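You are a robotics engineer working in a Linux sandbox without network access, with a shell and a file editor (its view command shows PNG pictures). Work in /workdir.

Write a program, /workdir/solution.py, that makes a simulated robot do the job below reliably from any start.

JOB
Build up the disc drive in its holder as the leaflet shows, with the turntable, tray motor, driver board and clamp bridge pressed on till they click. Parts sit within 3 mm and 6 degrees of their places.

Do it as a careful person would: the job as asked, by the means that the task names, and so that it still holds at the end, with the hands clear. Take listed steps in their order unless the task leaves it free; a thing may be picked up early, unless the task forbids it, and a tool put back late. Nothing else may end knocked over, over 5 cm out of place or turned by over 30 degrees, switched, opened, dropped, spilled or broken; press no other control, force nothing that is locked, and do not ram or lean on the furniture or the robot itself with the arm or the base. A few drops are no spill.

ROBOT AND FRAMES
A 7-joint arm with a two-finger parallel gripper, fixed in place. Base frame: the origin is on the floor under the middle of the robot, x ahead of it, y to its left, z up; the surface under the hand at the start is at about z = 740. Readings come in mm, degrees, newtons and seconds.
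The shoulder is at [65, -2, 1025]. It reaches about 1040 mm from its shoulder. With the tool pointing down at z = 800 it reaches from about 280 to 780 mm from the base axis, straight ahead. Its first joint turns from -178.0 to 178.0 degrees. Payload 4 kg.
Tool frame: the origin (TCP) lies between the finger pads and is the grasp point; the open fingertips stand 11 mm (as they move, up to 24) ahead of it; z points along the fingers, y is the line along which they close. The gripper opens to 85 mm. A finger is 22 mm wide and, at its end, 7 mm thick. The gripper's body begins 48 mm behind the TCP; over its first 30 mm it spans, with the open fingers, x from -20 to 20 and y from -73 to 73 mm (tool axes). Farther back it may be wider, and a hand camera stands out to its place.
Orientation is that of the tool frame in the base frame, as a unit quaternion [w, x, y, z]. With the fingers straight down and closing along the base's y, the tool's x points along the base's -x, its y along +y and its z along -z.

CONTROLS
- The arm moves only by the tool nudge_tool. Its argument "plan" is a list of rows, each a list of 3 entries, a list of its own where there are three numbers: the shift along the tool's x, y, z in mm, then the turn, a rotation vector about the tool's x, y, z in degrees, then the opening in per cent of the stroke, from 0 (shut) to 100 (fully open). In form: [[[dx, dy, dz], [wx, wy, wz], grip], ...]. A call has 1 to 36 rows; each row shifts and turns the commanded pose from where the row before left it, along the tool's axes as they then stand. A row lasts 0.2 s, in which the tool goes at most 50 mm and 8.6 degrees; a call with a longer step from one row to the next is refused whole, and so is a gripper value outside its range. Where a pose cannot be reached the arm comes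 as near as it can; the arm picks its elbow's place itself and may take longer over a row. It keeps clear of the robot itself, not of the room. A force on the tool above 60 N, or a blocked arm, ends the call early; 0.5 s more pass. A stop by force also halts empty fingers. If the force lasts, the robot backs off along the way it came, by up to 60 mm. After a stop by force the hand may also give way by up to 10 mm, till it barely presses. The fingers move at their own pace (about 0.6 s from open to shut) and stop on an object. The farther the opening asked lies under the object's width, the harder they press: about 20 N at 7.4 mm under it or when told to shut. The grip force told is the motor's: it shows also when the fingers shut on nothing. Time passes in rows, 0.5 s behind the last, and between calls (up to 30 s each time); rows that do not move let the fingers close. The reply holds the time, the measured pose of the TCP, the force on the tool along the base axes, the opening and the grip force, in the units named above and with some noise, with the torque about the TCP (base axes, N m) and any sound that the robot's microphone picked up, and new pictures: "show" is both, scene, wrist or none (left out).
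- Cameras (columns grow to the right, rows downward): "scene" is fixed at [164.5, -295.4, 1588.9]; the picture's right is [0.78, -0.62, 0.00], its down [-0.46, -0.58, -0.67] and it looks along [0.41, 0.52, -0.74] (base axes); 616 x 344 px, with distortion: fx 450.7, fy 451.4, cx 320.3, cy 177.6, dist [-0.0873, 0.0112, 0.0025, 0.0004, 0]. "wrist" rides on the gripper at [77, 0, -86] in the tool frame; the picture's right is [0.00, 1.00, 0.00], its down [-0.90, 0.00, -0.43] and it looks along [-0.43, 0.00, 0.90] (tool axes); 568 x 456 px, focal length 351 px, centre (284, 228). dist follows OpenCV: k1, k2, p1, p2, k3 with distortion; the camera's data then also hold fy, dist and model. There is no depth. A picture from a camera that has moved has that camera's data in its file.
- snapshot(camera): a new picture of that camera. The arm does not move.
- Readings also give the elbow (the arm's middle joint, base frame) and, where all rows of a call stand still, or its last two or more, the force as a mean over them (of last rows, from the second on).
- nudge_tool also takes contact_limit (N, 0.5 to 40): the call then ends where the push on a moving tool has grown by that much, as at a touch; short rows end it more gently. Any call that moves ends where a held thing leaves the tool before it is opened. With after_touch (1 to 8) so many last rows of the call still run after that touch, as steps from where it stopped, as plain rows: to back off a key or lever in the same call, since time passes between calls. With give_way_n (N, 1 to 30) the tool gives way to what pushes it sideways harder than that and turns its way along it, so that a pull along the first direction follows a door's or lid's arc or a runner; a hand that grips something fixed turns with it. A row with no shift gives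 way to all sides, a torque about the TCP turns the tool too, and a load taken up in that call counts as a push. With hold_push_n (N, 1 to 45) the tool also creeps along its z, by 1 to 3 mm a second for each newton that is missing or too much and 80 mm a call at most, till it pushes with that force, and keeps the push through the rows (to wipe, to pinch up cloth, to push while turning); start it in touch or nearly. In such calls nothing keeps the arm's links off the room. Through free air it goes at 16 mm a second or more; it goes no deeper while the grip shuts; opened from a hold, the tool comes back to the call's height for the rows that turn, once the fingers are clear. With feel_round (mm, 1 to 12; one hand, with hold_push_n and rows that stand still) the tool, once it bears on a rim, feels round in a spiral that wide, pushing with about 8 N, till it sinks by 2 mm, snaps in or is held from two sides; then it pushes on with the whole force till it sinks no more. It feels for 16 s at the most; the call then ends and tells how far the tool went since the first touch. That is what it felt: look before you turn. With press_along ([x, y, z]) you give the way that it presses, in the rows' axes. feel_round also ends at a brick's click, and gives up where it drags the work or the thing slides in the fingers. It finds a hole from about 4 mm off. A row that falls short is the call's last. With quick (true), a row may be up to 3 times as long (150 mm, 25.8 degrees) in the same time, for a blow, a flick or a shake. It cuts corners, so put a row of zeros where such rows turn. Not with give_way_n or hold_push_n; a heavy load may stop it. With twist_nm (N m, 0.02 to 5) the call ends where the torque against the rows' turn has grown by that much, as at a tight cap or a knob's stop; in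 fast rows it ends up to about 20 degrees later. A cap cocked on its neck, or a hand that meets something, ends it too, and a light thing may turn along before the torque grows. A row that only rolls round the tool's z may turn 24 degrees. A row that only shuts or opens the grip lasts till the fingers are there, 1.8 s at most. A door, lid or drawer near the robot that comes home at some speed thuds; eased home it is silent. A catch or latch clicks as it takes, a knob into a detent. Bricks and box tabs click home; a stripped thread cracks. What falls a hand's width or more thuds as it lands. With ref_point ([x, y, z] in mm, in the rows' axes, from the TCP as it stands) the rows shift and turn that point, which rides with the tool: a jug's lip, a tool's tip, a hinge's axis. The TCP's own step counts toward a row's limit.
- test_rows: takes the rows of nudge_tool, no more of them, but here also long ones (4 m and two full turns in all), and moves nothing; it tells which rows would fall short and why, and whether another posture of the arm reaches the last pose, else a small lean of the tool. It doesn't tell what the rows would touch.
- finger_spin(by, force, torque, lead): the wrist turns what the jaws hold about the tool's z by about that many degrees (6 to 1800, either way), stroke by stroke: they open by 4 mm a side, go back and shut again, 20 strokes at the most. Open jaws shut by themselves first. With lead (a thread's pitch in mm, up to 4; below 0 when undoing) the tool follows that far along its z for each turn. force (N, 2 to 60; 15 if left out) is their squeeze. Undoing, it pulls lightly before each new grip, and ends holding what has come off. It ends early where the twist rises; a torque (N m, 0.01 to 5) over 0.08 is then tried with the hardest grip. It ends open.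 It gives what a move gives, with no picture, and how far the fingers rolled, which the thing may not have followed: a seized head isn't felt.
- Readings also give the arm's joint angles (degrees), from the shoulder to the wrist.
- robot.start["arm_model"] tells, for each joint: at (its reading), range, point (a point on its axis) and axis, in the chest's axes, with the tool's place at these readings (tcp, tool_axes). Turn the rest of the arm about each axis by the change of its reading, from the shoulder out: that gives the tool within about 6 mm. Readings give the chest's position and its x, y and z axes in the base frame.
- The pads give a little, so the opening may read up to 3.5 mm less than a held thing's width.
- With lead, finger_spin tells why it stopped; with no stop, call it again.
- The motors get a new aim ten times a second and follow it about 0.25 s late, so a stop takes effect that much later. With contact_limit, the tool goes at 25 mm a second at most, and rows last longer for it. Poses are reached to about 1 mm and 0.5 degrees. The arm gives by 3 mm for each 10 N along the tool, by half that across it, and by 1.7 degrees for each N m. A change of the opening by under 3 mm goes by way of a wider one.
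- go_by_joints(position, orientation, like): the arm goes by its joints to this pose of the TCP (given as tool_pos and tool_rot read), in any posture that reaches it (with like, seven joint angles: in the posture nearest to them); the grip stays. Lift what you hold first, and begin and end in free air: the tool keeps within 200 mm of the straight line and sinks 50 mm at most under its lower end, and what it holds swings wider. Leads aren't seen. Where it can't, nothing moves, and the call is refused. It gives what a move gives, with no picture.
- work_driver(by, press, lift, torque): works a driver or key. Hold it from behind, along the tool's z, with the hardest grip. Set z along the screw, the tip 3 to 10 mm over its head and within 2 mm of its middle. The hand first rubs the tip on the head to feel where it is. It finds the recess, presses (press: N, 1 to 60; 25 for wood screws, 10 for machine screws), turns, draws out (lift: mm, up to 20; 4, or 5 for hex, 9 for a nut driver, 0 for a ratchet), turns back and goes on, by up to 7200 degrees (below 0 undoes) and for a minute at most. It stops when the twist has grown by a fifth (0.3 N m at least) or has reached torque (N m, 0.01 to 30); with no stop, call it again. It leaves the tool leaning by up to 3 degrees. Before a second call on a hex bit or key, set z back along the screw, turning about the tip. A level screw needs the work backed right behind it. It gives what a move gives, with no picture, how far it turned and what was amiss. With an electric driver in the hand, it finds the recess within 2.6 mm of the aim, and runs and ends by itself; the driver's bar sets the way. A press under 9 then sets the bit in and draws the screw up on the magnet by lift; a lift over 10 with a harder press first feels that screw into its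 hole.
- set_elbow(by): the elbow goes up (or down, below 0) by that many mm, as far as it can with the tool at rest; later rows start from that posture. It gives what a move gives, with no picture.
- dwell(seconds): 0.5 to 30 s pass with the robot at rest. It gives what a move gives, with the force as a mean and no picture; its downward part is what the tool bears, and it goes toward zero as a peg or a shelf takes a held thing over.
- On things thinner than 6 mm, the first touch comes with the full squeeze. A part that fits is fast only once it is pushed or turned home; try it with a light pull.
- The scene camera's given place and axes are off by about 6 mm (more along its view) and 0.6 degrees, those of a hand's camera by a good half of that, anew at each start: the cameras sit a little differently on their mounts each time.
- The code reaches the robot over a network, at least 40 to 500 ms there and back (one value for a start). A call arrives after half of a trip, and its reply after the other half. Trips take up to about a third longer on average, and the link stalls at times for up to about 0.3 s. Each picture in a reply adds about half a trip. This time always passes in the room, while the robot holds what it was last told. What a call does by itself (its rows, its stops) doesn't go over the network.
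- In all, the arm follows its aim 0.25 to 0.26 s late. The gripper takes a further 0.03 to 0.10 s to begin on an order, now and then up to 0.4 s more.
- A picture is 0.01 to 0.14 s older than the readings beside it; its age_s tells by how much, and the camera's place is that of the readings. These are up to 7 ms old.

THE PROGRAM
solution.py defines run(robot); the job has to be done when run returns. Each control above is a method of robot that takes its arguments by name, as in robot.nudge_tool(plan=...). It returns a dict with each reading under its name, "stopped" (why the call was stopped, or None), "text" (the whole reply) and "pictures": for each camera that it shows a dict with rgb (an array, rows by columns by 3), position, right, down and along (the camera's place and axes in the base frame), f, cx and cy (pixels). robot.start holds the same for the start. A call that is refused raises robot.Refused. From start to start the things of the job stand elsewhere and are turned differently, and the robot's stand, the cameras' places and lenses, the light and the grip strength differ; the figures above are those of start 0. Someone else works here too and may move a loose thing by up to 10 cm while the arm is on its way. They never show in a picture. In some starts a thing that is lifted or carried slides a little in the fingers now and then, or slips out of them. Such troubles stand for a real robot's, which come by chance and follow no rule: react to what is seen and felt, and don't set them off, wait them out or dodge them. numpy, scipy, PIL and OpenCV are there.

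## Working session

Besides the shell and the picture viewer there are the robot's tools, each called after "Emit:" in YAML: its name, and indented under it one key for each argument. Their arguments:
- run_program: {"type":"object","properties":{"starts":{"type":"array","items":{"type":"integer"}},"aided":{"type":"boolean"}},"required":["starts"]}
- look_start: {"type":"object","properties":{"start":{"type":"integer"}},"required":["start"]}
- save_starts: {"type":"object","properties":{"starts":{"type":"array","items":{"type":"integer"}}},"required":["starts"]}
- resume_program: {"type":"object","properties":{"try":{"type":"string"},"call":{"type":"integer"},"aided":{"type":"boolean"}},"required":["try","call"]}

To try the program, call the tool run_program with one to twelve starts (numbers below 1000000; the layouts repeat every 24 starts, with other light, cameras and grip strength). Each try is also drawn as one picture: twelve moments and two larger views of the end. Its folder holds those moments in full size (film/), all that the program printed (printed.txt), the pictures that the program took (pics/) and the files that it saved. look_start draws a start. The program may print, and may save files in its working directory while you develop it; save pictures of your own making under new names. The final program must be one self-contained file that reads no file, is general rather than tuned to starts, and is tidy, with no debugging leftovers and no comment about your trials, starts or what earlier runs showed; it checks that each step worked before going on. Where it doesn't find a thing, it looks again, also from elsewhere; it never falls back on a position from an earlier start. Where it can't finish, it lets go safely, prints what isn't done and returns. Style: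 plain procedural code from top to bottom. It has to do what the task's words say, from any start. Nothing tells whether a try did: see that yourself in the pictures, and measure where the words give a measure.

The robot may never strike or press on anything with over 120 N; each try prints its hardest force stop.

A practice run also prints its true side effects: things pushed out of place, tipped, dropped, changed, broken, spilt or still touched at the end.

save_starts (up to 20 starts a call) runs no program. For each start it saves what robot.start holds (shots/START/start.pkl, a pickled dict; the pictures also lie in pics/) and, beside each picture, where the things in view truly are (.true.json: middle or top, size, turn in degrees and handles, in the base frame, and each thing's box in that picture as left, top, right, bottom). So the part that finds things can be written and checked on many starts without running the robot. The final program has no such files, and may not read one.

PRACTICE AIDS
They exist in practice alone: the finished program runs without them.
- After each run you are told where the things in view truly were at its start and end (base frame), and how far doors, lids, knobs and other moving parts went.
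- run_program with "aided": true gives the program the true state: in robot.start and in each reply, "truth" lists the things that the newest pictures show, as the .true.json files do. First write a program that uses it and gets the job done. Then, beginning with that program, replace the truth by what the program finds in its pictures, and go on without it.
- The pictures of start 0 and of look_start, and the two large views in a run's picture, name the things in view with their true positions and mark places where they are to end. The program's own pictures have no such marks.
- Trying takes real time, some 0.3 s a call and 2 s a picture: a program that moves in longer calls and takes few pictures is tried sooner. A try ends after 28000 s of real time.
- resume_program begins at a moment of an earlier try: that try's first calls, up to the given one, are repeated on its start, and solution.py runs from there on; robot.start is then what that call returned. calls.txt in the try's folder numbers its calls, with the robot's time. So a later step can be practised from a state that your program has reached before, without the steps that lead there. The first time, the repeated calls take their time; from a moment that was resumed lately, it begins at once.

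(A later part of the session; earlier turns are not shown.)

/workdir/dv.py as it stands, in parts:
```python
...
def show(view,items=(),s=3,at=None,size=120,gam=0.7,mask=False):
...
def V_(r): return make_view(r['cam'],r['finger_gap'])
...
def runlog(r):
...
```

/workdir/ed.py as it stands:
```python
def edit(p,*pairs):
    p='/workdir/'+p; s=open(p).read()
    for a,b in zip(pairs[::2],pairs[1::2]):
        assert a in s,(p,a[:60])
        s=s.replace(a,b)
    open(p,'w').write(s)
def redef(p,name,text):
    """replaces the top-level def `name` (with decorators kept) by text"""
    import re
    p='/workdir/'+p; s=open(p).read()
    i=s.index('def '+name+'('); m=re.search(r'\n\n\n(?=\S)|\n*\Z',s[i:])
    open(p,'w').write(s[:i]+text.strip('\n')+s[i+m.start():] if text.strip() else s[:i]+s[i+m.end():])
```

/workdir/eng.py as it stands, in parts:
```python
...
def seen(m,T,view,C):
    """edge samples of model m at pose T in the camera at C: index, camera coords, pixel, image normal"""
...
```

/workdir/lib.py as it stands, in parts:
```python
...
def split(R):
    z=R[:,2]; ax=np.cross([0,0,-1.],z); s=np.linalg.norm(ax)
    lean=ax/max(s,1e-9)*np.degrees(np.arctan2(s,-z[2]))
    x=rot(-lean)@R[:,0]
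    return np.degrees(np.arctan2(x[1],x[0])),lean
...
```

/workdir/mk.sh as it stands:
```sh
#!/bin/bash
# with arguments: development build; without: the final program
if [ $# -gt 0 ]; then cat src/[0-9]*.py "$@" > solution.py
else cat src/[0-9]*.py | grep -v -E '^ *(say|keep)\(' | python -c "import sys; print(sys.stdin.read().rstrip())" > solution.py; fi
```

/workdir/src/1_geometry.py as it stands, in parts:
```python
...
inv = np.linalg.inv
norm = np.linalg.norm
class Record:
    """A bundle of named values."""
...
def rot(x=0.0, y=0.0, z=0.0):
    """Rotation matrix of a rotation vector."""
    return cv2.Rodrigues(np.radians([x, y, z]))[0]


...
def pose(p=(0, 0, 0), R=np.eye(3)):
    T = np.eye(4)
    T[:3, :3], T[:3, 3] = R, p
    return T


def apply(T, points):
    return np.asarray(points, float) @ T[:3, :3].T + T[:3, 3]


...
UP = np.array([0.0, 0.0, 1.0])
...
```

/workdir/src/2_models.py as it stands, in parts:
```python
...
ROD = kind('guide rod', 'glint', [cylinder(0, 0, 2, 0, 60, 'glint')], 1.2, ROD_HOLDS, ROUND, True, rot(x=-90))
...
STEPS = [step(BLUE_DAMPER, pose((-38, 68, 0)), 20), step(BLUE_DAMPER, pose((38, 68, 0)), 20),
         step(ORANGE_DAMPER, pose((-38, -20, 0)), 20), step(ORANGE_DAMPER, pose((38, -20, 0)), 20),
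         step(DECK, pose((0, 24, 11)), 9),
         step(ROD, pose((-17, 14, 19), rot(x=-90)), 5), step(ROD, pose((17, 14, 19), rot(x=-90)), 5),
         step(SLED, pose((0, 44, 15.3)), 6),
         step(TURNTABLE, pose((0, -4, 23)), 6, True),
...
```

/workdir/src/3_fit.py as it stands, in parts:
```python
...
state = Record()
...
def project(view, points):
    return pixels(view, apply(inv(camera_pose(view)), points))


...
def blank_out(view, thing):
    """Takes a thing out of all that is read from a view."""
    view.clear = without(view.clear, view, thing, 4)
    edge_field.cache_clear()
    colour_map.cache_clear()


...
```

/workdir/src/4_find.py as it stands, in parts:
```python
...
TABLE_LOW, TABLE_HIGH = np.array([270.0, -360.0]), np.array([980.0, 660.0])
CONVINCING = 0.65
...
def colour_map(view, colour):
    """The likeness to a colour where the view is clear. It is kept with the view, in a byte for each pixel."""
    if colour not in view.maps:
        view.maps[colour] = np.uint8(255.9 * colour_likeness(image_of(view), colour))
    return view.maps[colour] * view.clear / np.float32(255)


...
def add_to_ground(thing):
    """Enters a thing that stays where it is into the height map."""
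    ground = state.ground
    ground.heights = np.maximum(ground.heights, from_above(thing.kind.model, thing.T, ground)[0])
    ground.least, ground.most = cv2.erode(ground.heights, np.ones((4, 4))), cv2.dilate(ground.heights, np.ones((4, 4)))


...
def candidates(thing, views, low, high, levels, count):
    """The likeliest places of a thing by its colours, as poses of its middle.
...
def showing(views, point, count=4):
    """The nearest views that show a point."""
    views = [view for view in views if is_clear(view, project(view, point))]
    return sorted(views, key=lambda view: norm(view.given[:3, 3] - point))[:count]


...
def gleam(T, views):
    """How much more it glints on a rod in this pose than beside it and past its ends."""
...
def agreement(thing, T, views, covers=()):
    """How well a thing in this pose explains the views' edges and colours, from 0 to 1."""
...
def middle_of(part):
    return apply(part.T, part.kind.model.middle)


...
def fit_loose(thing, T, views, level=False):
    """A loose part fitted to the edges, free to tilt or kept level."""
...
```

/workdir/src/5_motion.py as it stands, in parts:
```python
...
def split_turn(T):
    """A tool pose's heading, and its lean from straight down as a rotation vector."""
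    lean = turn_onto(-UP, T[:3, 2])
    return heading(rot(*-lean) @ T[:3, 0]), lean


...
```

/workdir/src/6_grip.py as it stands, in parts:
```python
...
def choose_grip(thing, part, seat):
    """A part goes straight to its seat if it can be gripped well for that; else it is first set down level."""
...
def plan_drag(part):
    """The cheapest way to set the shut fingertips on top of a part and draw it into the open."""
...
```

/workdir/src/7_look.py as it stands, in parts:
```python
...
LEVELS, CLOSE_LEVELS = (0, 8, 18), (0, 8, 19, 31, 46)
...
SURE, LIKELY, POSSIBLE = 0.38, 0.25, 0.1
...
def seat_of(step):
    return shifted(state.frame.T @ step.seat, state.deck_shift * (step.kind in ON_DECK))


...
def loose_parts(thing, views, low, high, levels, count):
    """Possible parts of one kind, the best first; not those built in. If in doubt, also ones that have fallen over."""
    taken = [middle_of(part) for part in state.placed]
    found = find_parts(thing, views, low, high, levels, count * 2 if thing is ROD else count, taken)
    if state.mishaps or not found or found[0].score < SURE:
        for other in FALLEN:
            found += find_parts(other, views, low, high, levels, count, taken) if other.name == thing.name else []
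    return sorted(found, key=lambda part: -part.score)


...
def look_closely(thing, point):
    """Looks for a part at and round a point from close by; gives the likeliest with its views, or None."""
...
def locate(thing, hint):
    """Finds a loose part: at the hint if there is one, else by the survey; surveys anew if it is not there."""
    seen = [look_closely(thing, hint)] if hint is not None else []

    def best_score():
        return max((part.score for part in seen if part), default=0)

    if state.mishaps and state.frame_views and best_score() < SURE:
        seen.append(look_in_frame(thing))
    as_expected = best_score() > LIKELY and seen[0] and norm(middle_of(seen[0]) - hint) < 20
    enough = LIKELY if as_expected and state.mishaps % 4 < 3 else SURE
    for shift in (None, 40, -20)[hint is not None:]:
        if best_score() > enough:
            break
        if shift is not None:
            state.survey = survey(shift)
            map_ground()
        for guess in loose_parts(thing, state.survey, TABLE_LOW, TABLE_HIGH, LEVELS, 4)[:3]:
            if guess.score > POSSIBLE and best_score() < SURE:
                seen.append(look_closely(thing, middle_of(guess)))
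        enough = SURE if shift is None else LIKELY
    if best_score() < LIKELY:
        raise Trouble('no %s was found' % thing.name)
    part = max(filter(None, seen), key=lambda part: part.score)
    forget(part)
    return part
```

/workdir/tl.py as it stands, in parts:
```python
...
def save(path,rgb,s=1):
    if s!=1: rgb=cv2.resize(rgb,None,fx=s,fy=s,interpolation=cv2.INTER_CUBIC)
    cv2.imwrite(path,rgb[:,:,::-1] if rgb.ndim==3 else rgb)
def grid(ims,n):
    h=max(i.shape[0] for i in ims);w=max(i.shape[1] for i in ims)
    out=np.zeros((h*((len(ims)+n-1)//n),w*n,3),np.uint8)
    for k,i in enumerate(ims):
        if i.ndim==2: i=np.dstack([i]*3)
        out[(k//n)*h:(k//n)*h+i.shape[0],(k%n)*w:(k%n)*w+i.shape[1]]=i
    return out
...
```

View /workdir/v/a.png

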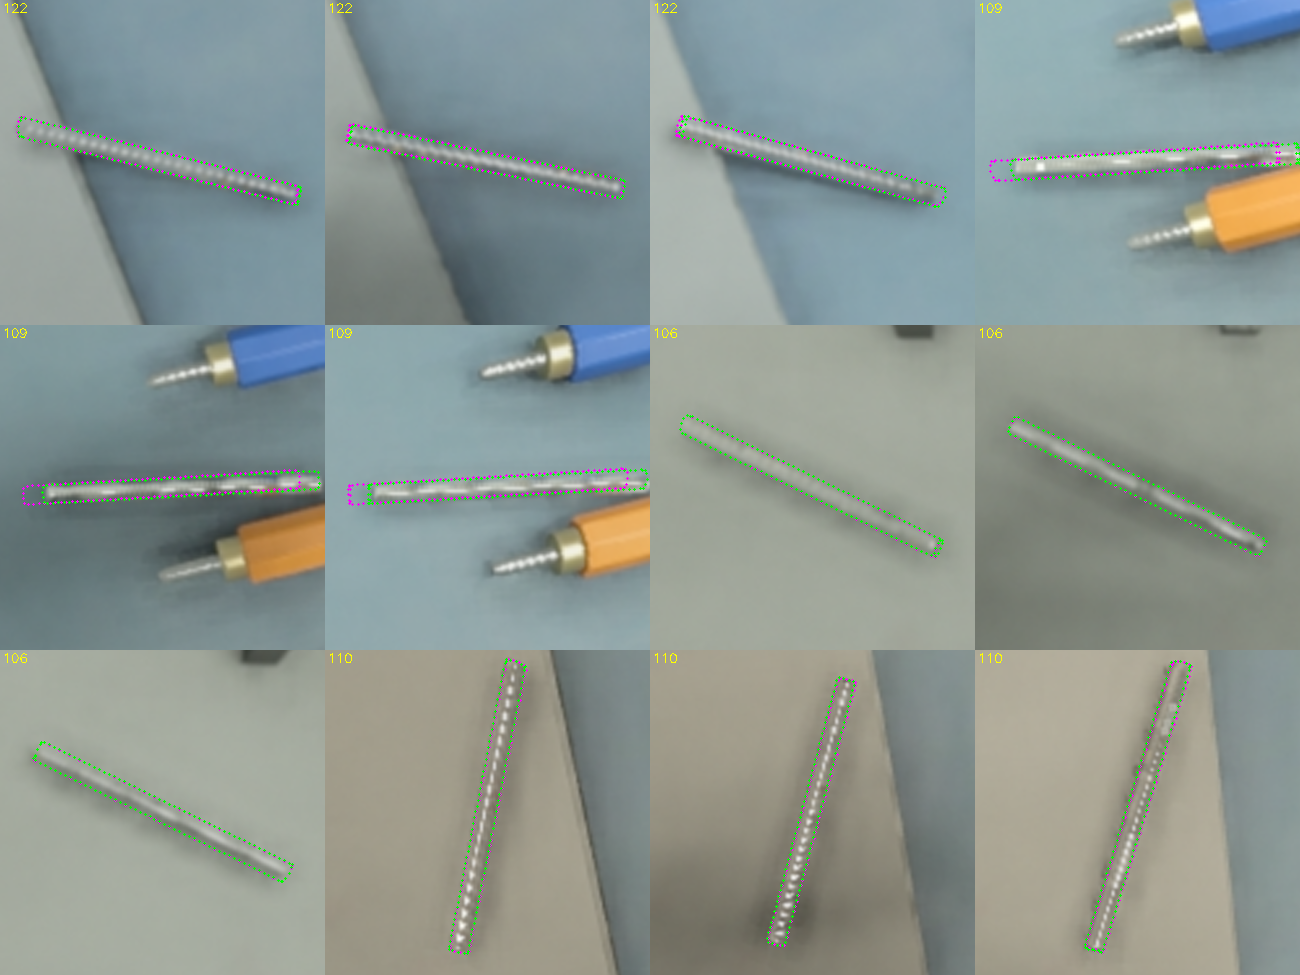

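```bash
cd /workdir && export OMP_NUM_THREADS=1 OPENBLAS_NUM_THREADS=1; cat > t55.py <<'P'
from dv import *
from multiprocessing import Pool
def work(r):
    L=runlog(r); state.mishaps=0
    R=[apply(e['T'],ROD.model.middle) for e in L if e['tag']=='found' and e['kind']=='guide rod']+{'035_start133':[np.array([715,-173,742.])]}.get(r,[])
    state.hand_margin=12
    V=[V_(e) for e in L[:22] if 'cam' in e and e['cam']['position'][2]>1040]
    for v in V:
        for l in state.leaflet: blank_out(v,l)
    state.ground.tall=cv2.dilate(np.where(state.ground.heights>830,state.ground.heights,740).astype(np.float32),np.ones((21,21)))
    F=loose_parts(ROD,V,TABLE_LOW,TABLE_HIGH,LEVELS,4)
    s=' '.join('%s%.2f'%('*' if min(norm(middle_of(q)-m) for m in R)<12 else '',q.score) for q in F[:5])
    if F[0].score>CONVINCING:
        for v in V: blank_out(v,F[0])
        F=loose_parts(ROD,V,TABLE_LOW,TABLE_HIGH,LEVELS,4)
        s+=' | '+' '.join('%s%.2f'%('*' if min(norm(middle_of(q)-m) for m in R)<12 else '',q.score) for q in F[:4])
    print(r[9:],s,flush=True)
if __name__=='__main__':
    runs=[p.split('/')[1] for p in sorted(glob.glob('runs/*/log.pkl')) if p[5:8] in('031','032','034','035')][::-1]
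    Pool(2).map(work,runs,1)
P
timeout 575 python t55.py
```

```text
132 *0.91 | *0.51 0.10 0.08 0.06
133 *0.80 | *0.36 0.18 0.11 0.08
130 *0.74 | *0.67
131 *0.83 | *0.56 0.14 0.09 0.08
129 *0.57 *0.41 0.14 0.05 0.03
126 *0.67 | *0.82
127 *0.80 | *0.58 0.17 0.10 0.07
125 *0.45 *0.35 0.22 0.14 0.11
97 *0.72 | *0.35 0.13 0.07 0.07
123 *0.88 | *0.88
124 *0.80 | *0.55 0.10 0.10 0.09
122 *0.49 *0.43 0.11 0.03 0.03
120 *0.81 | 0.12 0.09 0.07 0.06
111 *0.64 *0.60 0.05 0.04 0.03
110 *0.87 | *0.48 0.12 0.09 0.09
104 *0.73 | *0.59 0.14 0.09 0.05
96 *0.90 | *0.50 0.20 0.18 0.08
113 *0.52 *0.42 0.11 0.04 0.03
112 *0.59 *0.49 0.09 0.07 0.05
109 *0.78 | *0.40 0.20 0.11 0.07
108 *0.85 | *0.50 0.18 0.10 0.07
106 *0.75 | *0.49 0.08 0.05 0.05
105 *0.62 *0.60 0.15 0.14 0.09
99 *0.82 | *0.86
98 *0.60 *0.53 0.17 0.07 0.05
115 *0.82 | *0.78
107 *0.69 | 0.06 0.04 0.03 0.02
114 *0.69 | *0.42 0.12 0.10 0.08
103 *0.83 | *0.74
102 *0.88 | *0.83
101 *0.47 *0.37 0.16 0.16 0.07multiprocessing.pool.RemoteTraceback: 
"""
Traceback (most recent call last):
  File "/workdir/t55.py", line 12, in work
    s=' '.join('%s%.2f'%('*' if min(norm(middle_of(q)-m) for m in R)<12 else '',q.score) for q in F[:5])
  File "/workdir/t55.py", line 12, in <genexpr>
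    s=' '.join('%s%.2f'%('*' if min(norm(middle_of(q)-m) for m in R)<12 else '',q.score) for q in F[:5])
                                ~~~^^^^^^^^^^^^^^^^^^^^^^^^^^^^^^^^^
ValueError: min() iterable argument is empty
"""

The above exception was the direct cause of the following exception:

Traceback (most recent call last):
  File "/workdir/t55.py", line 20, in <module>
    Pool(2).map(work,runs,1)
    ~~~~~~~~~~~^^^^^^^^^^^^^
ValueError: min() iterable argument is empty
```

```bash
cd /workdir && export OMP_NUM_THREADS=1 OPENBLAS_NUM_THREADS=1; grep -h -E 'guide rod|checkpoint [567] ' runs/034_start120/say.txt runs/031_start107/say.txt | cut -c1-90; cat > t56.py <<'P'
from dv import *
ims=[]
for r in ('034_start120','031_start107'):
    L=runlog(r); state.mishaps=0; state.hand_margin=12
    R=[e['T'] for e in L if e['tag']=='found' and e['kind']=='guide rod']
    V=[V_(e) for e in L[:22] if 'cam' in e and e['cam']['position'][2]>1040]
    for v in V:
        for l in state.leaflet: blank_out(v,l)
    C=candidates(ROD,V,TABLE_LOW,TABLE_HIGH,LEVELS,30)
    for T in R:
        m=apply(T,ROD.model.middle); near=showing(V,m)
        print(r,m,'rank',[k for k,c in enumerate(C) if norm(c[:2,3]-m[:2])<15],'agree',[round(agreement(ROD,T,[v]),2) for v in near],'gleam',[round(gleam(T,[v]),2) for v in near])
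    print([c[:3,3].round().tolist() for c in C[:10]])
    for v in near[:2]:
        ims.append(show(v,s=3,at=m,size=100)); g=cv2.resize(cv2.getRectSubPix(np.uint8(255*colour_map(v,'glint')),(100,100),tuple(map(float,project(v,m)))),(301,301)); ims.append(np.dstack([g]*3))
save('v/a.png',grid(ims,4))
P
python t56.py
```

```text
125:369/92 ---- checkpoint 5 294096 224056
131:393/106 guide rod 0.97 [442.06 372.29 741.9 ] tilt 0.00 cost 0.10 True 4 6 0 (65.00 [ 
149:431/107 ---- checkpoint 6 305276 225628
155:471/138 guide rod 0.65 [681.74  85.26 749.9 ] tilt 0.00 cost 0.08 True 4 6 0 (21.50 [-
173:510/138 ---- checkpoint 7 316912 225928
143:377/92 ---- checkpoint 5 307456 220408
149:399/105 guide rod 0.81 [ 599.54 -153.01  741.9 ] tilt 0.00 cost 0.09 True 4 6 0 (-43.5
167:436/105 ---- checkpoint 6 307712 223704
199:553/172 guide rod 0.36 [534.32  -2.9  749.91] tilt 0.00 cost 0.03 True 4 6 0 (-1.48 [-
217:594/172 ---- checkpoint 7 307712 239460
034_start120 [442.06 372.29 741.9 ] rank [0] agree [0.65, 0.68, 0.69, 0.49] gleam [np.float32(0.7), np.float32(0.79), np.float32(0.83), np.float32(0.84)]
034_start120 [681.74  85.26 749.9 ] rank [9] agree [0.38, 0.16, 0.22, 0.18] gleam [np.float32(0.73), np.float32(0.32), np.float32(0.55), np.float32(0.45)]
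[[442.0, 372.0, 742.0], [507.0, -332.0, 742.0], [638.0, 381.0, 742.0], [673.0, 431.0, 760.0], [505.0, 382.0, 742.0], [507.0, -256.0, 742.0], [504.0, -287.0, 742.0], [571.0, 540.0, 760.0], [505.0, 218.0, 742.0], [682.0, 85.0, 750.0]]
031_start107 [ 599.54 -153.01  741.9 ] rank [0] agree [0.41, 0.66, 0.57, 0.56] gleam [np.float32(0.64), np.float32(0.72), np.float32(0.73), np.float32(0.79)]
031_start107 [534.32  -2.9  749.91] rank [14] agree [0.18, 0.07, 0.09, 0.11] gleam [np.float32(0.62), np.float32(0.21), np.float32(0.19), np.float32(0.26)]
[[599.0, -153.0, 742.0], [784.0, -359.0, 760.0], [557.0, -331.0, 742.0], [684.0, 281.0, 742.0], [896.0, -245.0, 760.0], [770.0, -333.0, 760.0], [554.0, 281.0, 742.0], [878.0, -279.0, 742.0], [774.0, -300.0, 742.0], [693.0, 119.0, 742.0]]
```

View /workdir/v/a.png

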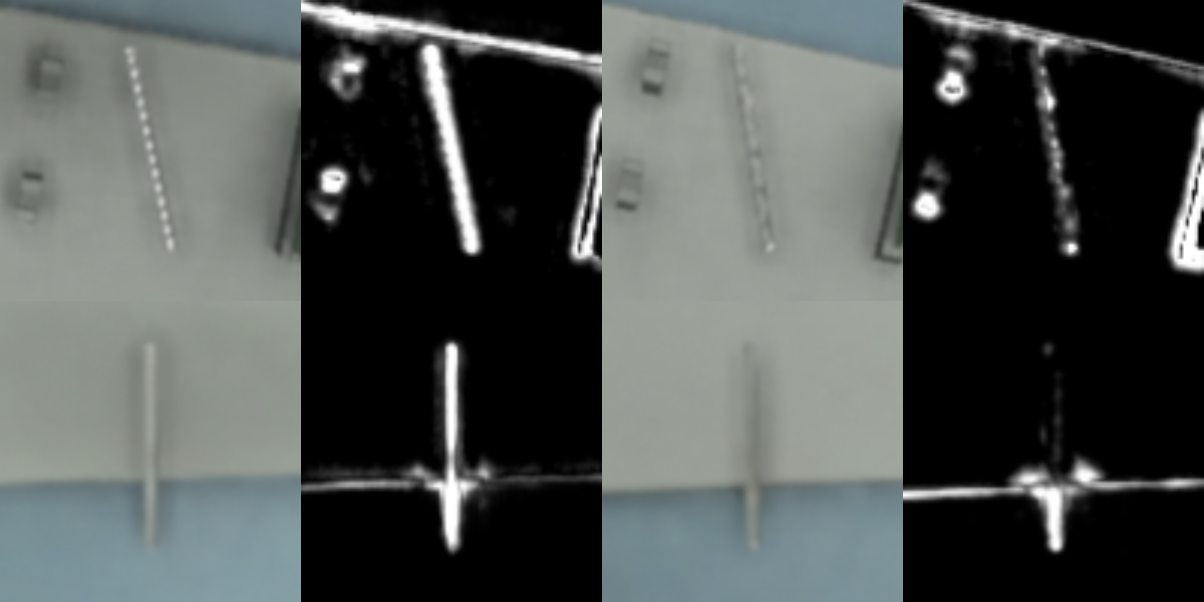

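```bash
cd /workdir && export OMP_NUM_THREADS=1 OPENBLAS_NUM_THREADS=1; cat > e1.py <<'P'
from ed import *
edit('src/7_look.py','count * 2 if thing is ROD','count * 3 if thing is ROD',
'''        for guess in loose_parts(thing, state.survey, TABLE_LOW, TABLE_HIGH, LEVELS, 4)[:3]:
            if guess.score > POSSIBLE and best_score() < SURE:
                seen.append(look_closely(thing, middle_of(guess)))
''','''        for guess in loose_parts(thing, state.survey, TABLE_LOW, TABLE_HIGH, LEVELS, 4)[:3]:
            if guess.score > POSSIBLE and best_score() < SURE:
                seen.append(look_closely(thing, middle_of(guess)))
        for board in state.boards:
            if best_score() < LIKELY:
                seen.append(look_closely(thing, board.T[:3, 3]))
''',
'''    """Finds a loose part: at the hint if there is one, else by the survey; surveys anew if it is not there."""''',
'''    """Finds a loose part: at the hint, by the survey, or on the boards; surveys anew if it is not there."""''')
P
python e1.py; cat > t57.py <<'P'
from dv import *
for r,p,yaw,cs in (('035_start129',(519,-96,742.),7,(188,189,190)),('035_start129',(514.3,-97.4,742.),8,(172,173,174)),('035_start133',(715,-173,742.),-12,(171,172,173))):
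    L=runlog(r); p=np.array(p); T=pose(p,rot(z=yaw+90)@rot(y=90))@pose(-ROD.model.middle)
    V=[V_(e) for e in L if e['call'] in cs and 'cam' in e]; state.mishaps=0; state.failed_grips=[]; state.free_spot=np.array([380,250,740.])
    for s in STEPS[:6]: add_to_ground(Record(kind=s.kind,T=seat_of(s)))
    f=fit_loose(ROD,T,V,True); f.views=V
    for k in range(3):
        g=choose_grip(ROD,f,seat_of(STEPS[6])); d=plan_drag(f)
        print(r,'grip %.1f'%g.cost,g.to_seat,g.width,g.spare,split_turn(g.start),'tip',apply(inv(f.T)@g.start,UP*24),'at',g.at,'| drag %.1f'%d.cost,d.way)
        state.failed_grips.append(g.start)
P
python t57.py; grep -h -A7 'guide rod.*cost' runs/032_start105/say.txt | cut -c1-130 | tail -8
```

```text
035_start129 grip 24.3 False 60 3 (np.float64(6.499999999999994), array([-0., -0.,  0.])) tip [ 6.62  9.   30.  ] at [ 9.    0.   17.38] | drag 1.3 [-19.15  16.07   0.  ]
035_start129 grip 38.2 False 60 3 (np.float64(6.499999999999994), array([-0., -0.,  0.])) tip [ 6.62  9.   30.  ] at [ 9.    0.   17.38] | drag 1.3 [-19.15  16.07   0.  ]
035_start129 grip 51.5 False 60 1.6 (np.float64(6.499999999999994), array([-0., -0.,  0.])) tip [ 6.62  9.   30.  ] at [ 9.    0.   17.38] | drag 1.3 [-19.15  16.07   0.  ]
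035_start129 grip 11.4 True 4 1.6 (np.float64(-82.00000000000001), array([ 0.,  0., -0.])) tip [ 1.17 -0.   40.  ] at [ 0.    0.   22.83] | drag 0.7 [ -4.34 -24.62   0.  ]
035_start129 grip 11.4 True 4 3 (np.float64(-82.00000000000001), array([-34.66,  -4.87,   0.  ])) tip [-5.07  0.   36.22] at [-6.    0.   25.98] | drag 0.7 [ -4.34 -24.62   0.  ]
035_start129 grip 8.7 False 4 3 (np.float64(-82.00000000000001), array([-34.66,  -4.87,   0.  ])) tip [-4.41  0.   45.76] at [-6.    0.   25.18] | drag 0.7 [ -4.34 -24.62   0.  ]
035_start133 grip 6.3 True 4 3 (np.float64(-102.00000000000001), array([ 0.,  0., -0.])) tip [ 1.17  0.   40.  ] at [ 0.    0.   22.83] | drag 1.1 [12.5  21.65  0.  ]
035_start133 grip 5.6 False 4 6 (np.float64(-102.00000000000001), array([ 0.,  0., -0.])) tip [ 1.17  0.   50.  ] at [ 0.    0.   22.83] | drag 1.1 [12.5  21.65  0.  ]
035_start133 grip 6.5 False 4 6 (np.float64(-102.00000000000001), array([24.45, -5.2 ,  0.  ])) tip [-3.21  0.   55.12] at [ 6.    0.   24.75] | drag 1.1 [12.5  21.65  0.  ]
172:543/160 guide rod 0.54 [514.48 -97.54 741.9 ] tilt 0.00 cost 9.75 True 4 3 0 (-82.00 [-34.66  -4.87   0.  ]) (0.01 [  0.   -34
173:573/160 before grip 0.27
178:580/161 down True [-0.26  1.    1.33]
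180:584/161 shut 4.20 [-0.2, 2.1, 3.3]
180:584/161 in hand 4.20 0.52 [-0.    0.06  0.  ]
182:591/161 in hand 4.20 0.63 [0.   0.18 0.  ]
187:598/161 lowered [-0.55  0.35 -0.5 ] [0.2, 0.2, 1.7]
190:606/161 seated True
```

```bash
cd /workdir && ./sm2.sh 035 | cut -c1-190 | grep -v -E '^attempts|deck s.* ok'
```

```text
== runs/035_start125
115 deck s.69 (524,431,763) t12 c1 seat l12>0 dn7 !122 fingers met something on way down
151 rod s.62 (585,-118,742) t0 c12 ASIDE l0>0 dn-1 !160  tool; commanded pose is now measured one)
268 turntable s.78 (786,7,746) t0 c1 seat l8>8 slid 2.50 1.25 !277 turntable has turned in fingers
325 motor s.44 (503,157,755) t37 c1 ASIDE l12>25
387 board s.65 (686,1,762) t0 c0 seat l0>0 slid 3.50 1.36 ok?0.78
== runs/035_start126
112 deck s.57 (507,427,764) t13 c1 seat l13>0 dn6 !117 fingers met something on way down
== runs/035_start127
115 deck s.76 (533,395,764) t13 c1 seat l13>0 dn6 !122 fingers met something on way down
217 turntable s.69 (522,44,753) t32 c1 ASIDE l25>8
252 gear s.69 (521,-154,753) t22 c0 ASIDE l22>0
267 gear s.87 (410,312,746) t0 c0 seat l0>0 EMPTY !272 large gear is not between fingers
== runs/035_start129
54 damper s.53 (656,53,747) t90 c7 ASIDE l25>35
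174 rod s.58 (514,-97,742) t0 c12 seat l16>16 dn1 !183 guide rod is not between fingers !246 TROUBLE no guide rod was found
== runs/035_start130
59 damper s.75 (701,179,745) t0 c2 seat l8>8 !60 blue damper is no longer where it was seen
192 sled s.45 (604,-63,752) t22 c4 ASIDE l38>25
== runs/035_start131
57 damper s.69 (534,98,749) t34 c1 ASIDE l42>8
230 turntable s.69 (637,98,751) t23 c2 ASIDE l8>25
== runs/035_start132
57 damper s.85 (768,-84,745) t0 c3 seat l16>16 !59 blue damper is no longer where it was seen
== runs/035_start133
54 damper s.67 (838,115,747) t89 c10 ASIDE l11>45
151 rod s.58 (504,3,742) t0 c0 seat l0>0 dn-0 ok?True !241 TROUBLE no guide rod was found
```

```bash
cd /workdir && sh mk.sh dbg.py && python -m py_compile solution.py
```

```text
(no output)
```

Emit:
run_program:
  starts: [134,135,136,137,138,139,153,157]

```text
start 134: the program ran to its end; ended at 905 s after 361 calls; force stops 0; side effects: none; picture: runs/036_start134/film.png
truly, at the start (base frame, mm): orange damper middle [363.0, 108.0, 745.0], turned 144.0 degrees; orange damper middle [751.0, 188.0, 745.0], turned 0.0 degrees; blue damper middle [397.0, 107.0, 745.0], turned 88.0 degrees; blue damper middle [756.0, -24.0, 745.0], turned -130.0 degrees; motor deck middle [526.0, 510.0, 756.0], turned 102.0 degrees; guide rod middle [520.0, -82.0, 750.0], turned -115.0 degrees; guide rod middle [760.0, -118.0, 742.0], turned 158.0 degrees; laser sled middle [461.0, -141.0, 748.0], turned -24.0 degrees; large gear middle [586.0, 94.0, 753.0], turned 37.0 degrees; double gear middle [704.0, 142.0, 749.0], turned 90.0 degrees; disc clamper middle [422.0, 161.0, 749.0], turned -31.0 degrees; turntable middle [493.0, 105.0, 752.0], turned 95.0 degrees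; tray motor middle [678.0, -150.0, 750.0], turned 138.0 degrees; driver board middle [680.0, -62.0, 762.0], turned -90.0 degrees; clamp bridge middle [641.0, 452.0, 762.0], turned -76.0 degrees; white plug middle [516.0, -192.0, 746.0], turned 90.0 degrees
truly, at the end (base frame, mm): motor deck middle [595.0, 201.0, 768.0], turned -90.0 degrees; guide rod middle [615.0, 184.0, 767.0], turned -90.0 degrees; guide rod middle [614.0, 218.0, 767.0], turned 89.0 degrees; laser sled middle [615.0, 200.0, 771.0], turned -91.0 degrees; large gear middle [512.0, 171.0, 754.0], turned -30.0 degrees; double gear middle [512.0, 198.0, 757.0], turned 169.0 degrees; disc clamper middle [566.0, 200.0, 795.0], turned -51.0 degrees; tray motor middle [512.0, 220.0, 758.0], turned -122.0 degrees; driver board middle [512.0, 245.0, 762.0], turned -89.0 degrees; clamp bridge middle [566.0, 201.0, 792.0], turned -90.0 degrees; drive frame middle [570.0, 201.0, 770.0], turned -90.0 degrees; parts board middle [595.0, -5.0, 751.0], turned -90.0 degrees; parts board middle [578.0, 437.0, 749.0], turned -76.0 degrees; disc drive leaflet middle [882.0, 202.0, 873.0], turned -89.0 degrees; white plug middle [516.0, -192.0, 746.0], turned 90.0 degrees; orange plug middle [598.0, -190.0, 746.0], turned 90.0 degrees
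The drive is built up.

start 135: the program ran to its end; ended at 893 s after 359 calls; force stops 0; side effects: none; picture: runs/036_start135/film.png
truly, at the start (base frame, mm): orange damper middle [345.0, -35.0, 745.0], turned 128.0 degrees; orange damper middle [738.0, 18.0, 745.0], turned -148.0 degrees; blue damper middle [422.0, 35.0, 745.0], turned -171.0 degrees; blue damper middle [604.0, -181.0, 753.0], turned -151.0 degrees; motor deck middle [440.0, 297.0, 759.0], turned 130.0 degrees; guide rod middle [590.0, -177.0, 750.0], turned -170.0 degrees; guide rod middle [717.0, 91.0, 742.0], turned -46.0 degrees; laser sled middle [736.0, -45.0, 749.0], turned -27.0 degrees; large gear middle [838.0, -183.0, 746.0], turned 31.0 degrees; double gear middle [766.0, -202.0, 749.0], turned 34.0 degrees; disc clamper middle [402.0, -200.0, 749.0], turned -95.0 degrees; turntable middle [670.0, -240.0, 746.0], turned 175.0 degrees; tray motor middle [396.0, 107.0, 750.0], turned -116.0 degrees; driver board middle [680.0, -162.0, 762.0], turned -90.0 degrees; clamp bridge middle [643.0, 335.0, 762.0], turned -76.0 degrees; parts board middle [580.0, 319.0, 749.0], turned -76.0 degrees
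truly, at the end (base frame, mm): motor deck middle [594.0, 100.0, 768.0], turned -90.0 degrees; guide rod middle [613.0, 117.0, 767.0], turned -90.0 degrees; guide rod middle [614.0, 83.0, 767.0], turned -90.0 degrees; laser sled middle [614.0, 99.0, 771.0], turned -90.0 degrees; large gear middle [511.0, 70.0, 754.0], turned 32.0 degrees; double gear middle [511.0, 97.0, 757.0], turned -16.0 degrees; disc clamper middle [565.0, 101.0, 795.0], turned -65.0 degrees; tray motor middle [512.0, 120.0, 758.0], turned -46.0 degrees; driver board middle [512.0, 145.0, 762.0], turned -89.0 degrees; clamp bridge middle [566.0, 100.0, 792.0], turned -90.0 degrees; drive frame middle [570.0, 100.0, 770.0], turned -90.0 degrees; parts board middle [595.0, -105.0, 751.0], turned -90.0 degrees; parts board middle [580.0, 319.0, 749.0], turned -76.0 degrees; disc drive leaflet middle [879.0, 100.0, 873.0], turned -90.0 degrees; white plug middle [516.0, -292.0, 746.0], turned 90.0 degrees; orange plug middle [598.0, -290.0, 746.0], turned 90.0 degrees
Trying again: the motor deck is no longer where it was seen
The drive is built up.

start 136: the program ran to its end; ended at 1240 s after 441 calls; force stops 0; side effects: none; picture: runs/036_start136/film.png
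truly, at the start (base frame, mm): orange damper middle [738.0, -57.0, 749.0], turned -135.0 degrees; orange damper middle [477.0, 276.0, 745.0], turned 87.0 degrees; blue damper middle [788.0, 76.0, 745.0], turned -173.0 degrees; blue damper middle [482.0, 44.0, 745.0], turned 98.0 degrees; motor deck middle [528.0, 535.0, 763.0], turned -54.0 degrees; guide rod middle [641.0, 122.0, 750.0], turned 45.0 degrees; guide rod middle [508.0, -12.0, 747.0], turned -63.0 degrees; laser sled middle [605.0, -101.0, 748.0], turned -68.0 degrees; large gear middle [820.0, 9.0, 746.0], turned -66.0 degrees; double gear middle [404.0, 132.0, 749.0], turned -51.0 degrees; disc clamper middle [753.0, 198.0, 749.0], turned -147.0 degrees; turntable middle [759.0, 347.0, 746.0], turned 114.0 degrees; tray motor middle [468.0, 152.0, 750.0], turned 153.0 degrees; driver board middle [730.0, -12.0, 762.0], turned -90.0 degrees; clamp bridge middle [656.0, 478.0, 762.0], turned -91.0 degrees; parts board middle [591.0, 479.0, 749.0], turned -91.0 degrees
truly, at the end (base frame, mm): motor deck middle [644.0, 251.0, 768.0], turned -90.0 degrees; guide rod middle [664.0, 268.0, 767.0], turned 90.0 degrees; guide rod middle [664.0, 234.0, 767.0], turned 89.0 degrees; laser sled middle [663.0, 251.0, 771.0], turned -88.0 degrees; large gear middle [561.0, 221.0, 754.0], turned -7.0 degrees; double gear middle [562.0, 247.0, 757.0], turned 18.0 degrees; disc clamper middle [616.0, 251.0, 795.0], turned -157.0 degrees; tray motor middle [562.0, 270.0, 758.0], turned -137.0 degrees; driver board middle [562.0, 295.0, 762.0], turned -90.0 degrees; clamp bridge middle [616.0, 251.0, 792.0], turned -90.0 degrees; drive frame middle [620.0, 251.0, 770.0], turned -90.0 degrees; parts board middle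 [645.0, 45.0, 751.0], turned -90.0 degrees; parts board middle [591.0, 479.0, 749.0], turned -91.0 degrees; disc drive leaflet middle [911.0, 324.0, 873.0], turned -88.0 degrees; white plug middle [566.0, -142.0, 746.0], turned 90.0 degrees; orange plug middle [648.0, -140.0, 746.0], turned 90.0 degrees
Trying again: the orange damper is no longer where it was seen
Trying again: a move ended early (stopped in row 11: the held thing left the tool; the commanded pose is now the measured one)
Trying again: the guide rod is not between the fingers
Trying again: the large gear is not between the fingers
The drive is built up.

start 137: the program ran to its end; ended at 1016 s after 367 calls; force stops 0; side effects: none; picture: runs/036_start137/film.png
truly, at the start (base frame, mm): orange damper middle [724.0, 192.0, 745.0], turned -52.0 degrees; orange damper middle [513.0, -14.0, 753.0], turned 8.0 degrees; blue damper middle [737.0, 344.0, 745.0], turned -62.0 degrees; blue damper middle [635.0, 118.0, 753.0], turned 77.0 degrees; motor deck middle [368.0, 459.0, 764.0], turned 6.0 degrees; guide rod middle [403.0, -23.0, 742.0], turned -157.0 degrees; guide rod middle [606.0, -102.0, 742.0], turned -175.0 degrees; laser sled middle [797.0, -63.0, 748.0], turned -151.0 degrees; large gear middle [433.0, 120.0, 746.0], turned 164.0 degrees; double gear middle [591.0, 87.0, 757.0], turned -19.0 degrees; disc clamper middle [557.0, 135.0, 757.0], turned 87.0 degrees; turntable middle [513.0, -80.0, 746.0], turned -171.0 degrees; tray motor middle [435.0, 291.0, 750.0], turned 117.0 degrees; driver board middle [680.0, -12.0, 762.0], turned -90.0 degrees; clamp bridge middle [543.0, 461.0, 762.0], turned -78.0 degrees; drive frame middle [570.0, 250.0,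 770.0], turned -90.0 degrees
truly, at the end (base frame, mm): motor deck middle [594.0, 251.0, 768.0], turned -90.0 degrees; guide rod middle [613.0, 269.0, 767.0], turned -90.0 degrees; guide rod middle [614.0, 234.0, 767.0], turned 90.0 degrees; laser sled middle [614.0, 252.0, 771.0], turned -90.0 degrees; large gear middle [512.0, 220.0, 754.0], turned -176.0 degrees; double gear middle [512.0, 247.0, 757.0], turned 141.0 degrees; disc clamper middle [566.0, 251.0, 795.0], turned 77.0 degrees; turntable middle [566.0, 251.0, 777.0], turned -89.0 degrees; tray motor middle [512.0, 270.0, 758.0], turned 177.0 degrees; driver board middle [512.0, 295.0, 762.0], turned -89.0 degrees; clamp bridge middle [566.0, 250.0, 792.0], turned -90.0 degrees; drive frame middle [570.0, 250.0, 770.0], turned -90.0 degrees; parts board middle [594.0, 45.0, 751.0], turned -90.0 degrees; parts board middle [480.0, 448.0, 749.0], turned -78.0 degrees; disc drive leaflet middle [872.0, 276.0, 873.0], turned -89.0 degrees; white plug middle [516.0, -142.0, 746.0], turned 90.0 degrees
Trying again: the guide rod is not between the fingers
The drive is built up.

start 138: the program ran to its end; ended at 1148 s after 396 calls; force stops 0; side effects: none; picture: runs/036_start138/film.png
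truly, at the start (base frame, mm): orange damper middle [788.0, -175.0, 745.0], turned 74.0 degrees; orange damper middle [463.0, -11.0, 753.0], turned 173.0 degrees; blue damper middle [735.0, 93.0, 745.0], turned 83.0 degrees; blue damper middle [745.0, -120.0, 745.0], turned -163.0 degrees; motor deck middle [516.0, 457.0, 759.0], turned 49.0 degrees; guide rod middle [475.0, -61.0, 750.0], turned -25.0 degrees; guide rod middle [587.0, -74.0, 750.0], turned -11.0 degrees; laser sled middle [433.0, 34.0, 749.0], turned -49.0 degrees; large gear middle [408.0, 219.0, 746.0], turned 15.0 degrees; double gear middle [733.0, 145.0, 749.0], turned 168.0 degrees; disc clamper middle [695.0, -179.0, 749.0], turned -158.0 degrees; turntable middle [403.0, -129.0, 746.0], turned -81.0 degrees; tray motor middle [601.0, 30.0, 757.0], turned -162.0 degrees; driver board middle [668.0, -88.0, 762.0], turned -85.0 degrees; clamp bridge middle [687.0, 360.0, 762.0], turned -97.0 degrees; drive frame middle [570.0, 150.0, 770.0], turned -90.0 degrees
truly, at the end (base frame, mm): motor deck middle [595.0, 151.0, 768.0], turned -90.0 degrees; guide rod middle [615.0, 134.0, 767.0], turned 90.0 degrees; guide rod middle [615.0, 168.0, 767.0], turned -90.0 degrees; laser sled middle [614.0, 152.0, 771.0], turned -90.0 degrees; large gear middle [512.0, 121.0, 754.0], turned -5.0 degrees; double gear middle [512.0, 148.0, 757.0], turned -112.0 degrees; disc clamper middle [566.0, 151.0, 795.0], turned -149.0 degrees; turntable middle [567.0, 151.0, 777.0], turned -43.0 degrees; tray motor middle [512.0, 170.0, 758.0], turned -133.0 degrees; driver board middle [512.0, 195.0, 762.0], turned -89.0 degrees; clamp bridge middle [566.0, 150.0, 792.0], turned -90.0 degrees; drive frame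 middle [570.0, 150.0, 770.0], turned -90.0 degrees; parts board middle [578.0, -38.0, 751.0], turned -85.0 degrees; parts board middle [623.0, 368.0, 749.0], turned -97.0 degrees; disc drive leaflet middle [883.0, 153.0, 873.0], turned -91.0 degrees; white plug middle [516.0, -242.0, 746.0], turned 90.0 degrees
Trying again: a move ended early (stopped in row 12: the held thing left the tool; the commanded pose is now the measured one)
The drive is built up.

start 139: the program ran to its end; ended at 743 s after 338 calls; force stops 0; side effects: none; picture: runs/036_start139/film.png
truly, at the start (base frame, mm): orange damper middle [440.0, -130.0, 745.0], turned -28.0 degrees; orange damper middle [521.0, -31.0, 753.0], turned -73.0 degrees; blue damper middle [553.0, -147.0, 753.0], turned -21.0 degrees; blue damper middle [379.0, -150.0, 745.0], turned -90.0 degrees; motor deck middle [465.0, 260.0, 764.0], turned -52.0 degrees; guide rod middle [756.0, -168.0, 742.0], turned -108.0 degrees; guide rod middle [556.0, -265.0, 742.0], turned -51.0 degrees; laser sled middle [726.0, 90.0, 748.0], turned -59.0 degrees; large gear middle [426.0, 133.0, 746.0], turned 175.0 degrees; double gear middle [424.0, 62.0, 749.0], turned 80.0 degrees; disc clamper middle [479.0, -173.0, 757.0], turned 48.0 degrees; turntable middle [718.0, 198.0, 746.0], turned -76.0 degrees; tray motor middle [732.0, 25.0, 750.0], turned 71.0 degrees; driver board middle [680.0, -162.0, 762.0], turned -90.0 degrees; parts board middle [595.0, -105.0, 751.0], turned -90.0 degrees; white plug middle [516.0, -292.0, 746.0], turned 90.0 degrees
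truly, at the end (base frame, mm): motor deck middle [594.0, 100.0, 768.0], turned -90.0 degrees; guide rod middle [614.0, 118.0, 767.0], turned -90.0 degrees; guide rod middle [615.0, 83.0, 767.0], turned 90.0 degrees; laser sled middle [614.0, 101.0, 771.0], turned -90.0 degrees; large gear middle [512.0, 70.0, 754.0], turned 165.0 degrees; double gear middle [512.0, 97.0, 757.0], turned 161.0 degrees; disc clamper middle [566.0, 100.0, 795.0], turned 68.0 degrees; tray motor middle [512.0, 120.0, 758.0], turned 160.0 degrees; driver board middle [512.0, 145.0, 762.0], turned -90.0 degrees; clamp bridge middle [566.0, 100.0, 792.0], turned -90.0 degrees; drive frame middle [570.0, 100.0, 770.0], turned -90.0 degrees; parts board middle [595.0, -105.0, 751.0], turned -90.0 degrees; parts board middle [497.0, 323.0, 749.0], turned -69.0 degrees; disc drive leaflet middle [879.0, 100.0, 873.0], turned -90.0 degrees; white plug middle [516.0, -292.0, 746.0], turned 90.0 degrees; orange plug middle [598.0, -290.0, 746.0], turned 90.0 degrees
The drive is built up.

start 153: the program ran to its end; ended at 1037 s after 393 calls; force stops 0; side effects: none; picture: runs/036_start153/film.png
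truly, at the start (base frame, mm): orange damper middle [474.0, 201.0, 745.0], turned -123.0 degrees; orange damper middle [755.0, 194.0, 745.0], turned -56.0 degrees; blue damper middle [688.0, -7.0, 753.0], turned 81.0 degrees; blue damper middle [657.0, 53.0, 747.0], turned 180.0 degrees; motor deck middle [431.0, 394.0, 754.0], turned 144.0 degrees; guide rod middle [654.0, -182.0, 742.0], turned -95.0 degrees; guide rod middle [514.0, -97.0, 742.0], turned -172.0 degrees; laser sled middle [402.0, 27.0, 748.0], turned 95.0 degrees; large gear middle [411.0, -61.0, 746.0], turned 70.0 degrees; double gear middle [845.0, -178.0, 749.0], turned -135.0 degrees; disc clamper middle [457.0, 42.0, 749.0], turned -108.0 degrees; turntable middle [774.0, 85.0, 746.0], turned 112.0 degrees; tray motor middle [413.0, 89.0, 750.0], turned -4.0 degrees; driver board middle [730.0, -112.0, 762.0], turned -90.0 degrees; clamp bridge middle [643.0, 326.0, 762.0], turned -111.0 degrees; drive frame middle [620.0, 150.0, 770.0], turned -90.0 degrees
truly, at the end (base frame, mm): motor deck middle [644.0, 150.0, 768.0], turned -90.0 degrees; guide rod middle [664.0, 134.0, 767.0], turned 90.0 degrees; guide rod middle [664.0, 167.0, 767.0], turned 90.0 degrees; laser sled middle [664.0, 151.0, 771.0], turned -90.0 degrees; large gear middle [562.0, 120.0, 754.0], turned 86.0 degrees; double gear middle [562.0, 148.0, 757.0], turned -156.0 degrees; disc clamper middle [616.0, 151.0, 795.0], turned -118.0 degrees; tray motor middle [562.0, 170.0, 758.0], turned 76.0 degrees; driver board middle [562.0, 195.0, 762.0], turned -90.0 degrees; clamp bridge middle [616.0, 150.0, 792.0], turned -90.0 degrees; drive frame middle [620.0, 150.0, 770.0], turned -90.0 degrees; parts board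 middle [645.0, -55.0, 751.0], turned -90.0 degrees; parts board middle [582.0, 349.0, 749.0], turned -111.0 degrees; disc drive leaflet middle [936.0, 115.0, 873.0], turned -90.0 degrees; white plug middle [566.0, -242.0, 746.0], turned 90.0 degrees; orange plug middle [648.0, -240.0, 746.0], turned 90.0 degrees
Trying again: the guide rod is not between the fingers
Trying again: a move ended early (stopped in row 20: the held thing left the tool; the commanded pose is now the measured one)
The drive is built up.

start 157: the program ran to its end; ended at 1077 s after 414 calls; force stops 0; side effects: none; picture: runs/036_start157/film.png
truly, at the start (base frame, mm): orange damper middle [494.0, 180.0, 745.0], turned -93.0 degrees; orange damper middle [763.0, -126.0, 745.0], turned -37.0 degrees; blue damper middle [838.0, 115.0, 747.0], turned -12.0 degrees; blue damper middle [662.0, -117.0, 745.0], turned 89.0 degrees; motor deck middle [594.0, 481.0, 761.0], turned -6.0 degrees; guide rod middle [715.0, -173.0, 742.0], turned -12.0 degrees; guide rod middle [504.0, 3.0, 742.0], turned 175.0 degrees; laser sled middle [538.0, -167.0, 748.0], turned 98.0 degrees; large gear middle [788.0, 289.0, 746.0], turned 88.0 degrees; double gear middle [536.0, 274.0, 749.0], turned 76.0 degrees; disc clamper middle [721.0, 35.0, 757.0], turned 60.0 degrees; turntable middle [455.0, 95.0, 746.0], turned -28.0 degrees; tray motor middle [633.0, 16.0, 757.0], turned 63.0 degrees; driver board middle [803.0, -47.0, 762.0], turned -91.0 degrees; clamp bridge middle [754.0, 442.0, 762.0], turned -81.0 degrees; red plug middle [575.0, -206.0, 746.0], turned 90.0 degrees
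truly, at the end (base frame, mm): orange damper middle [650.0, 162.0, 753.0], turned -76.0 degrees; motor deck middle [695.0, 201.0, 768.0], turned -90.0 degrees; guide rod middle [715.0, 183.0, 767.0], turned 90.0 degrees; guide rod middle [715.0, 218.0, 767.0], turned 90.0 degrees; laser sled middle [715.0, 201.0, 771.0], turned -90.0 degrees; large gear middle [612.0, 170.0, 754.0], turned 88.0 degrees; double gear middle [612.0, 197.0, 757.0], turned 136.0 degrees; disc clamper middle [666.0, 201.0, 795.0], turned 61.0 degrees; turntable middle [667.0, 201.0, 777.0], turned -17.0 degrees; tray motor middle [612.0, 220.0, 758.0], turned 113.0 degrees; driver board middle [612.0, 245.0, 762.0], turned -90.0 degrees; clamp bridge middle [666.0, 200.0, 792.0], turned -90.0 degrees; drive frame middle [670.0, 200.0, 770.0], turned -90.0 degrees; parts board middle [720.0, 12.0, 751.0], turned -91.0 degrees; parts board middle [690.0, 433.0, 749.0], turned -81.0 degrees; disc drive leaflet middle [978.0, 165.0, 873.0], turned -90.0 degrees
The drive is built up.
```

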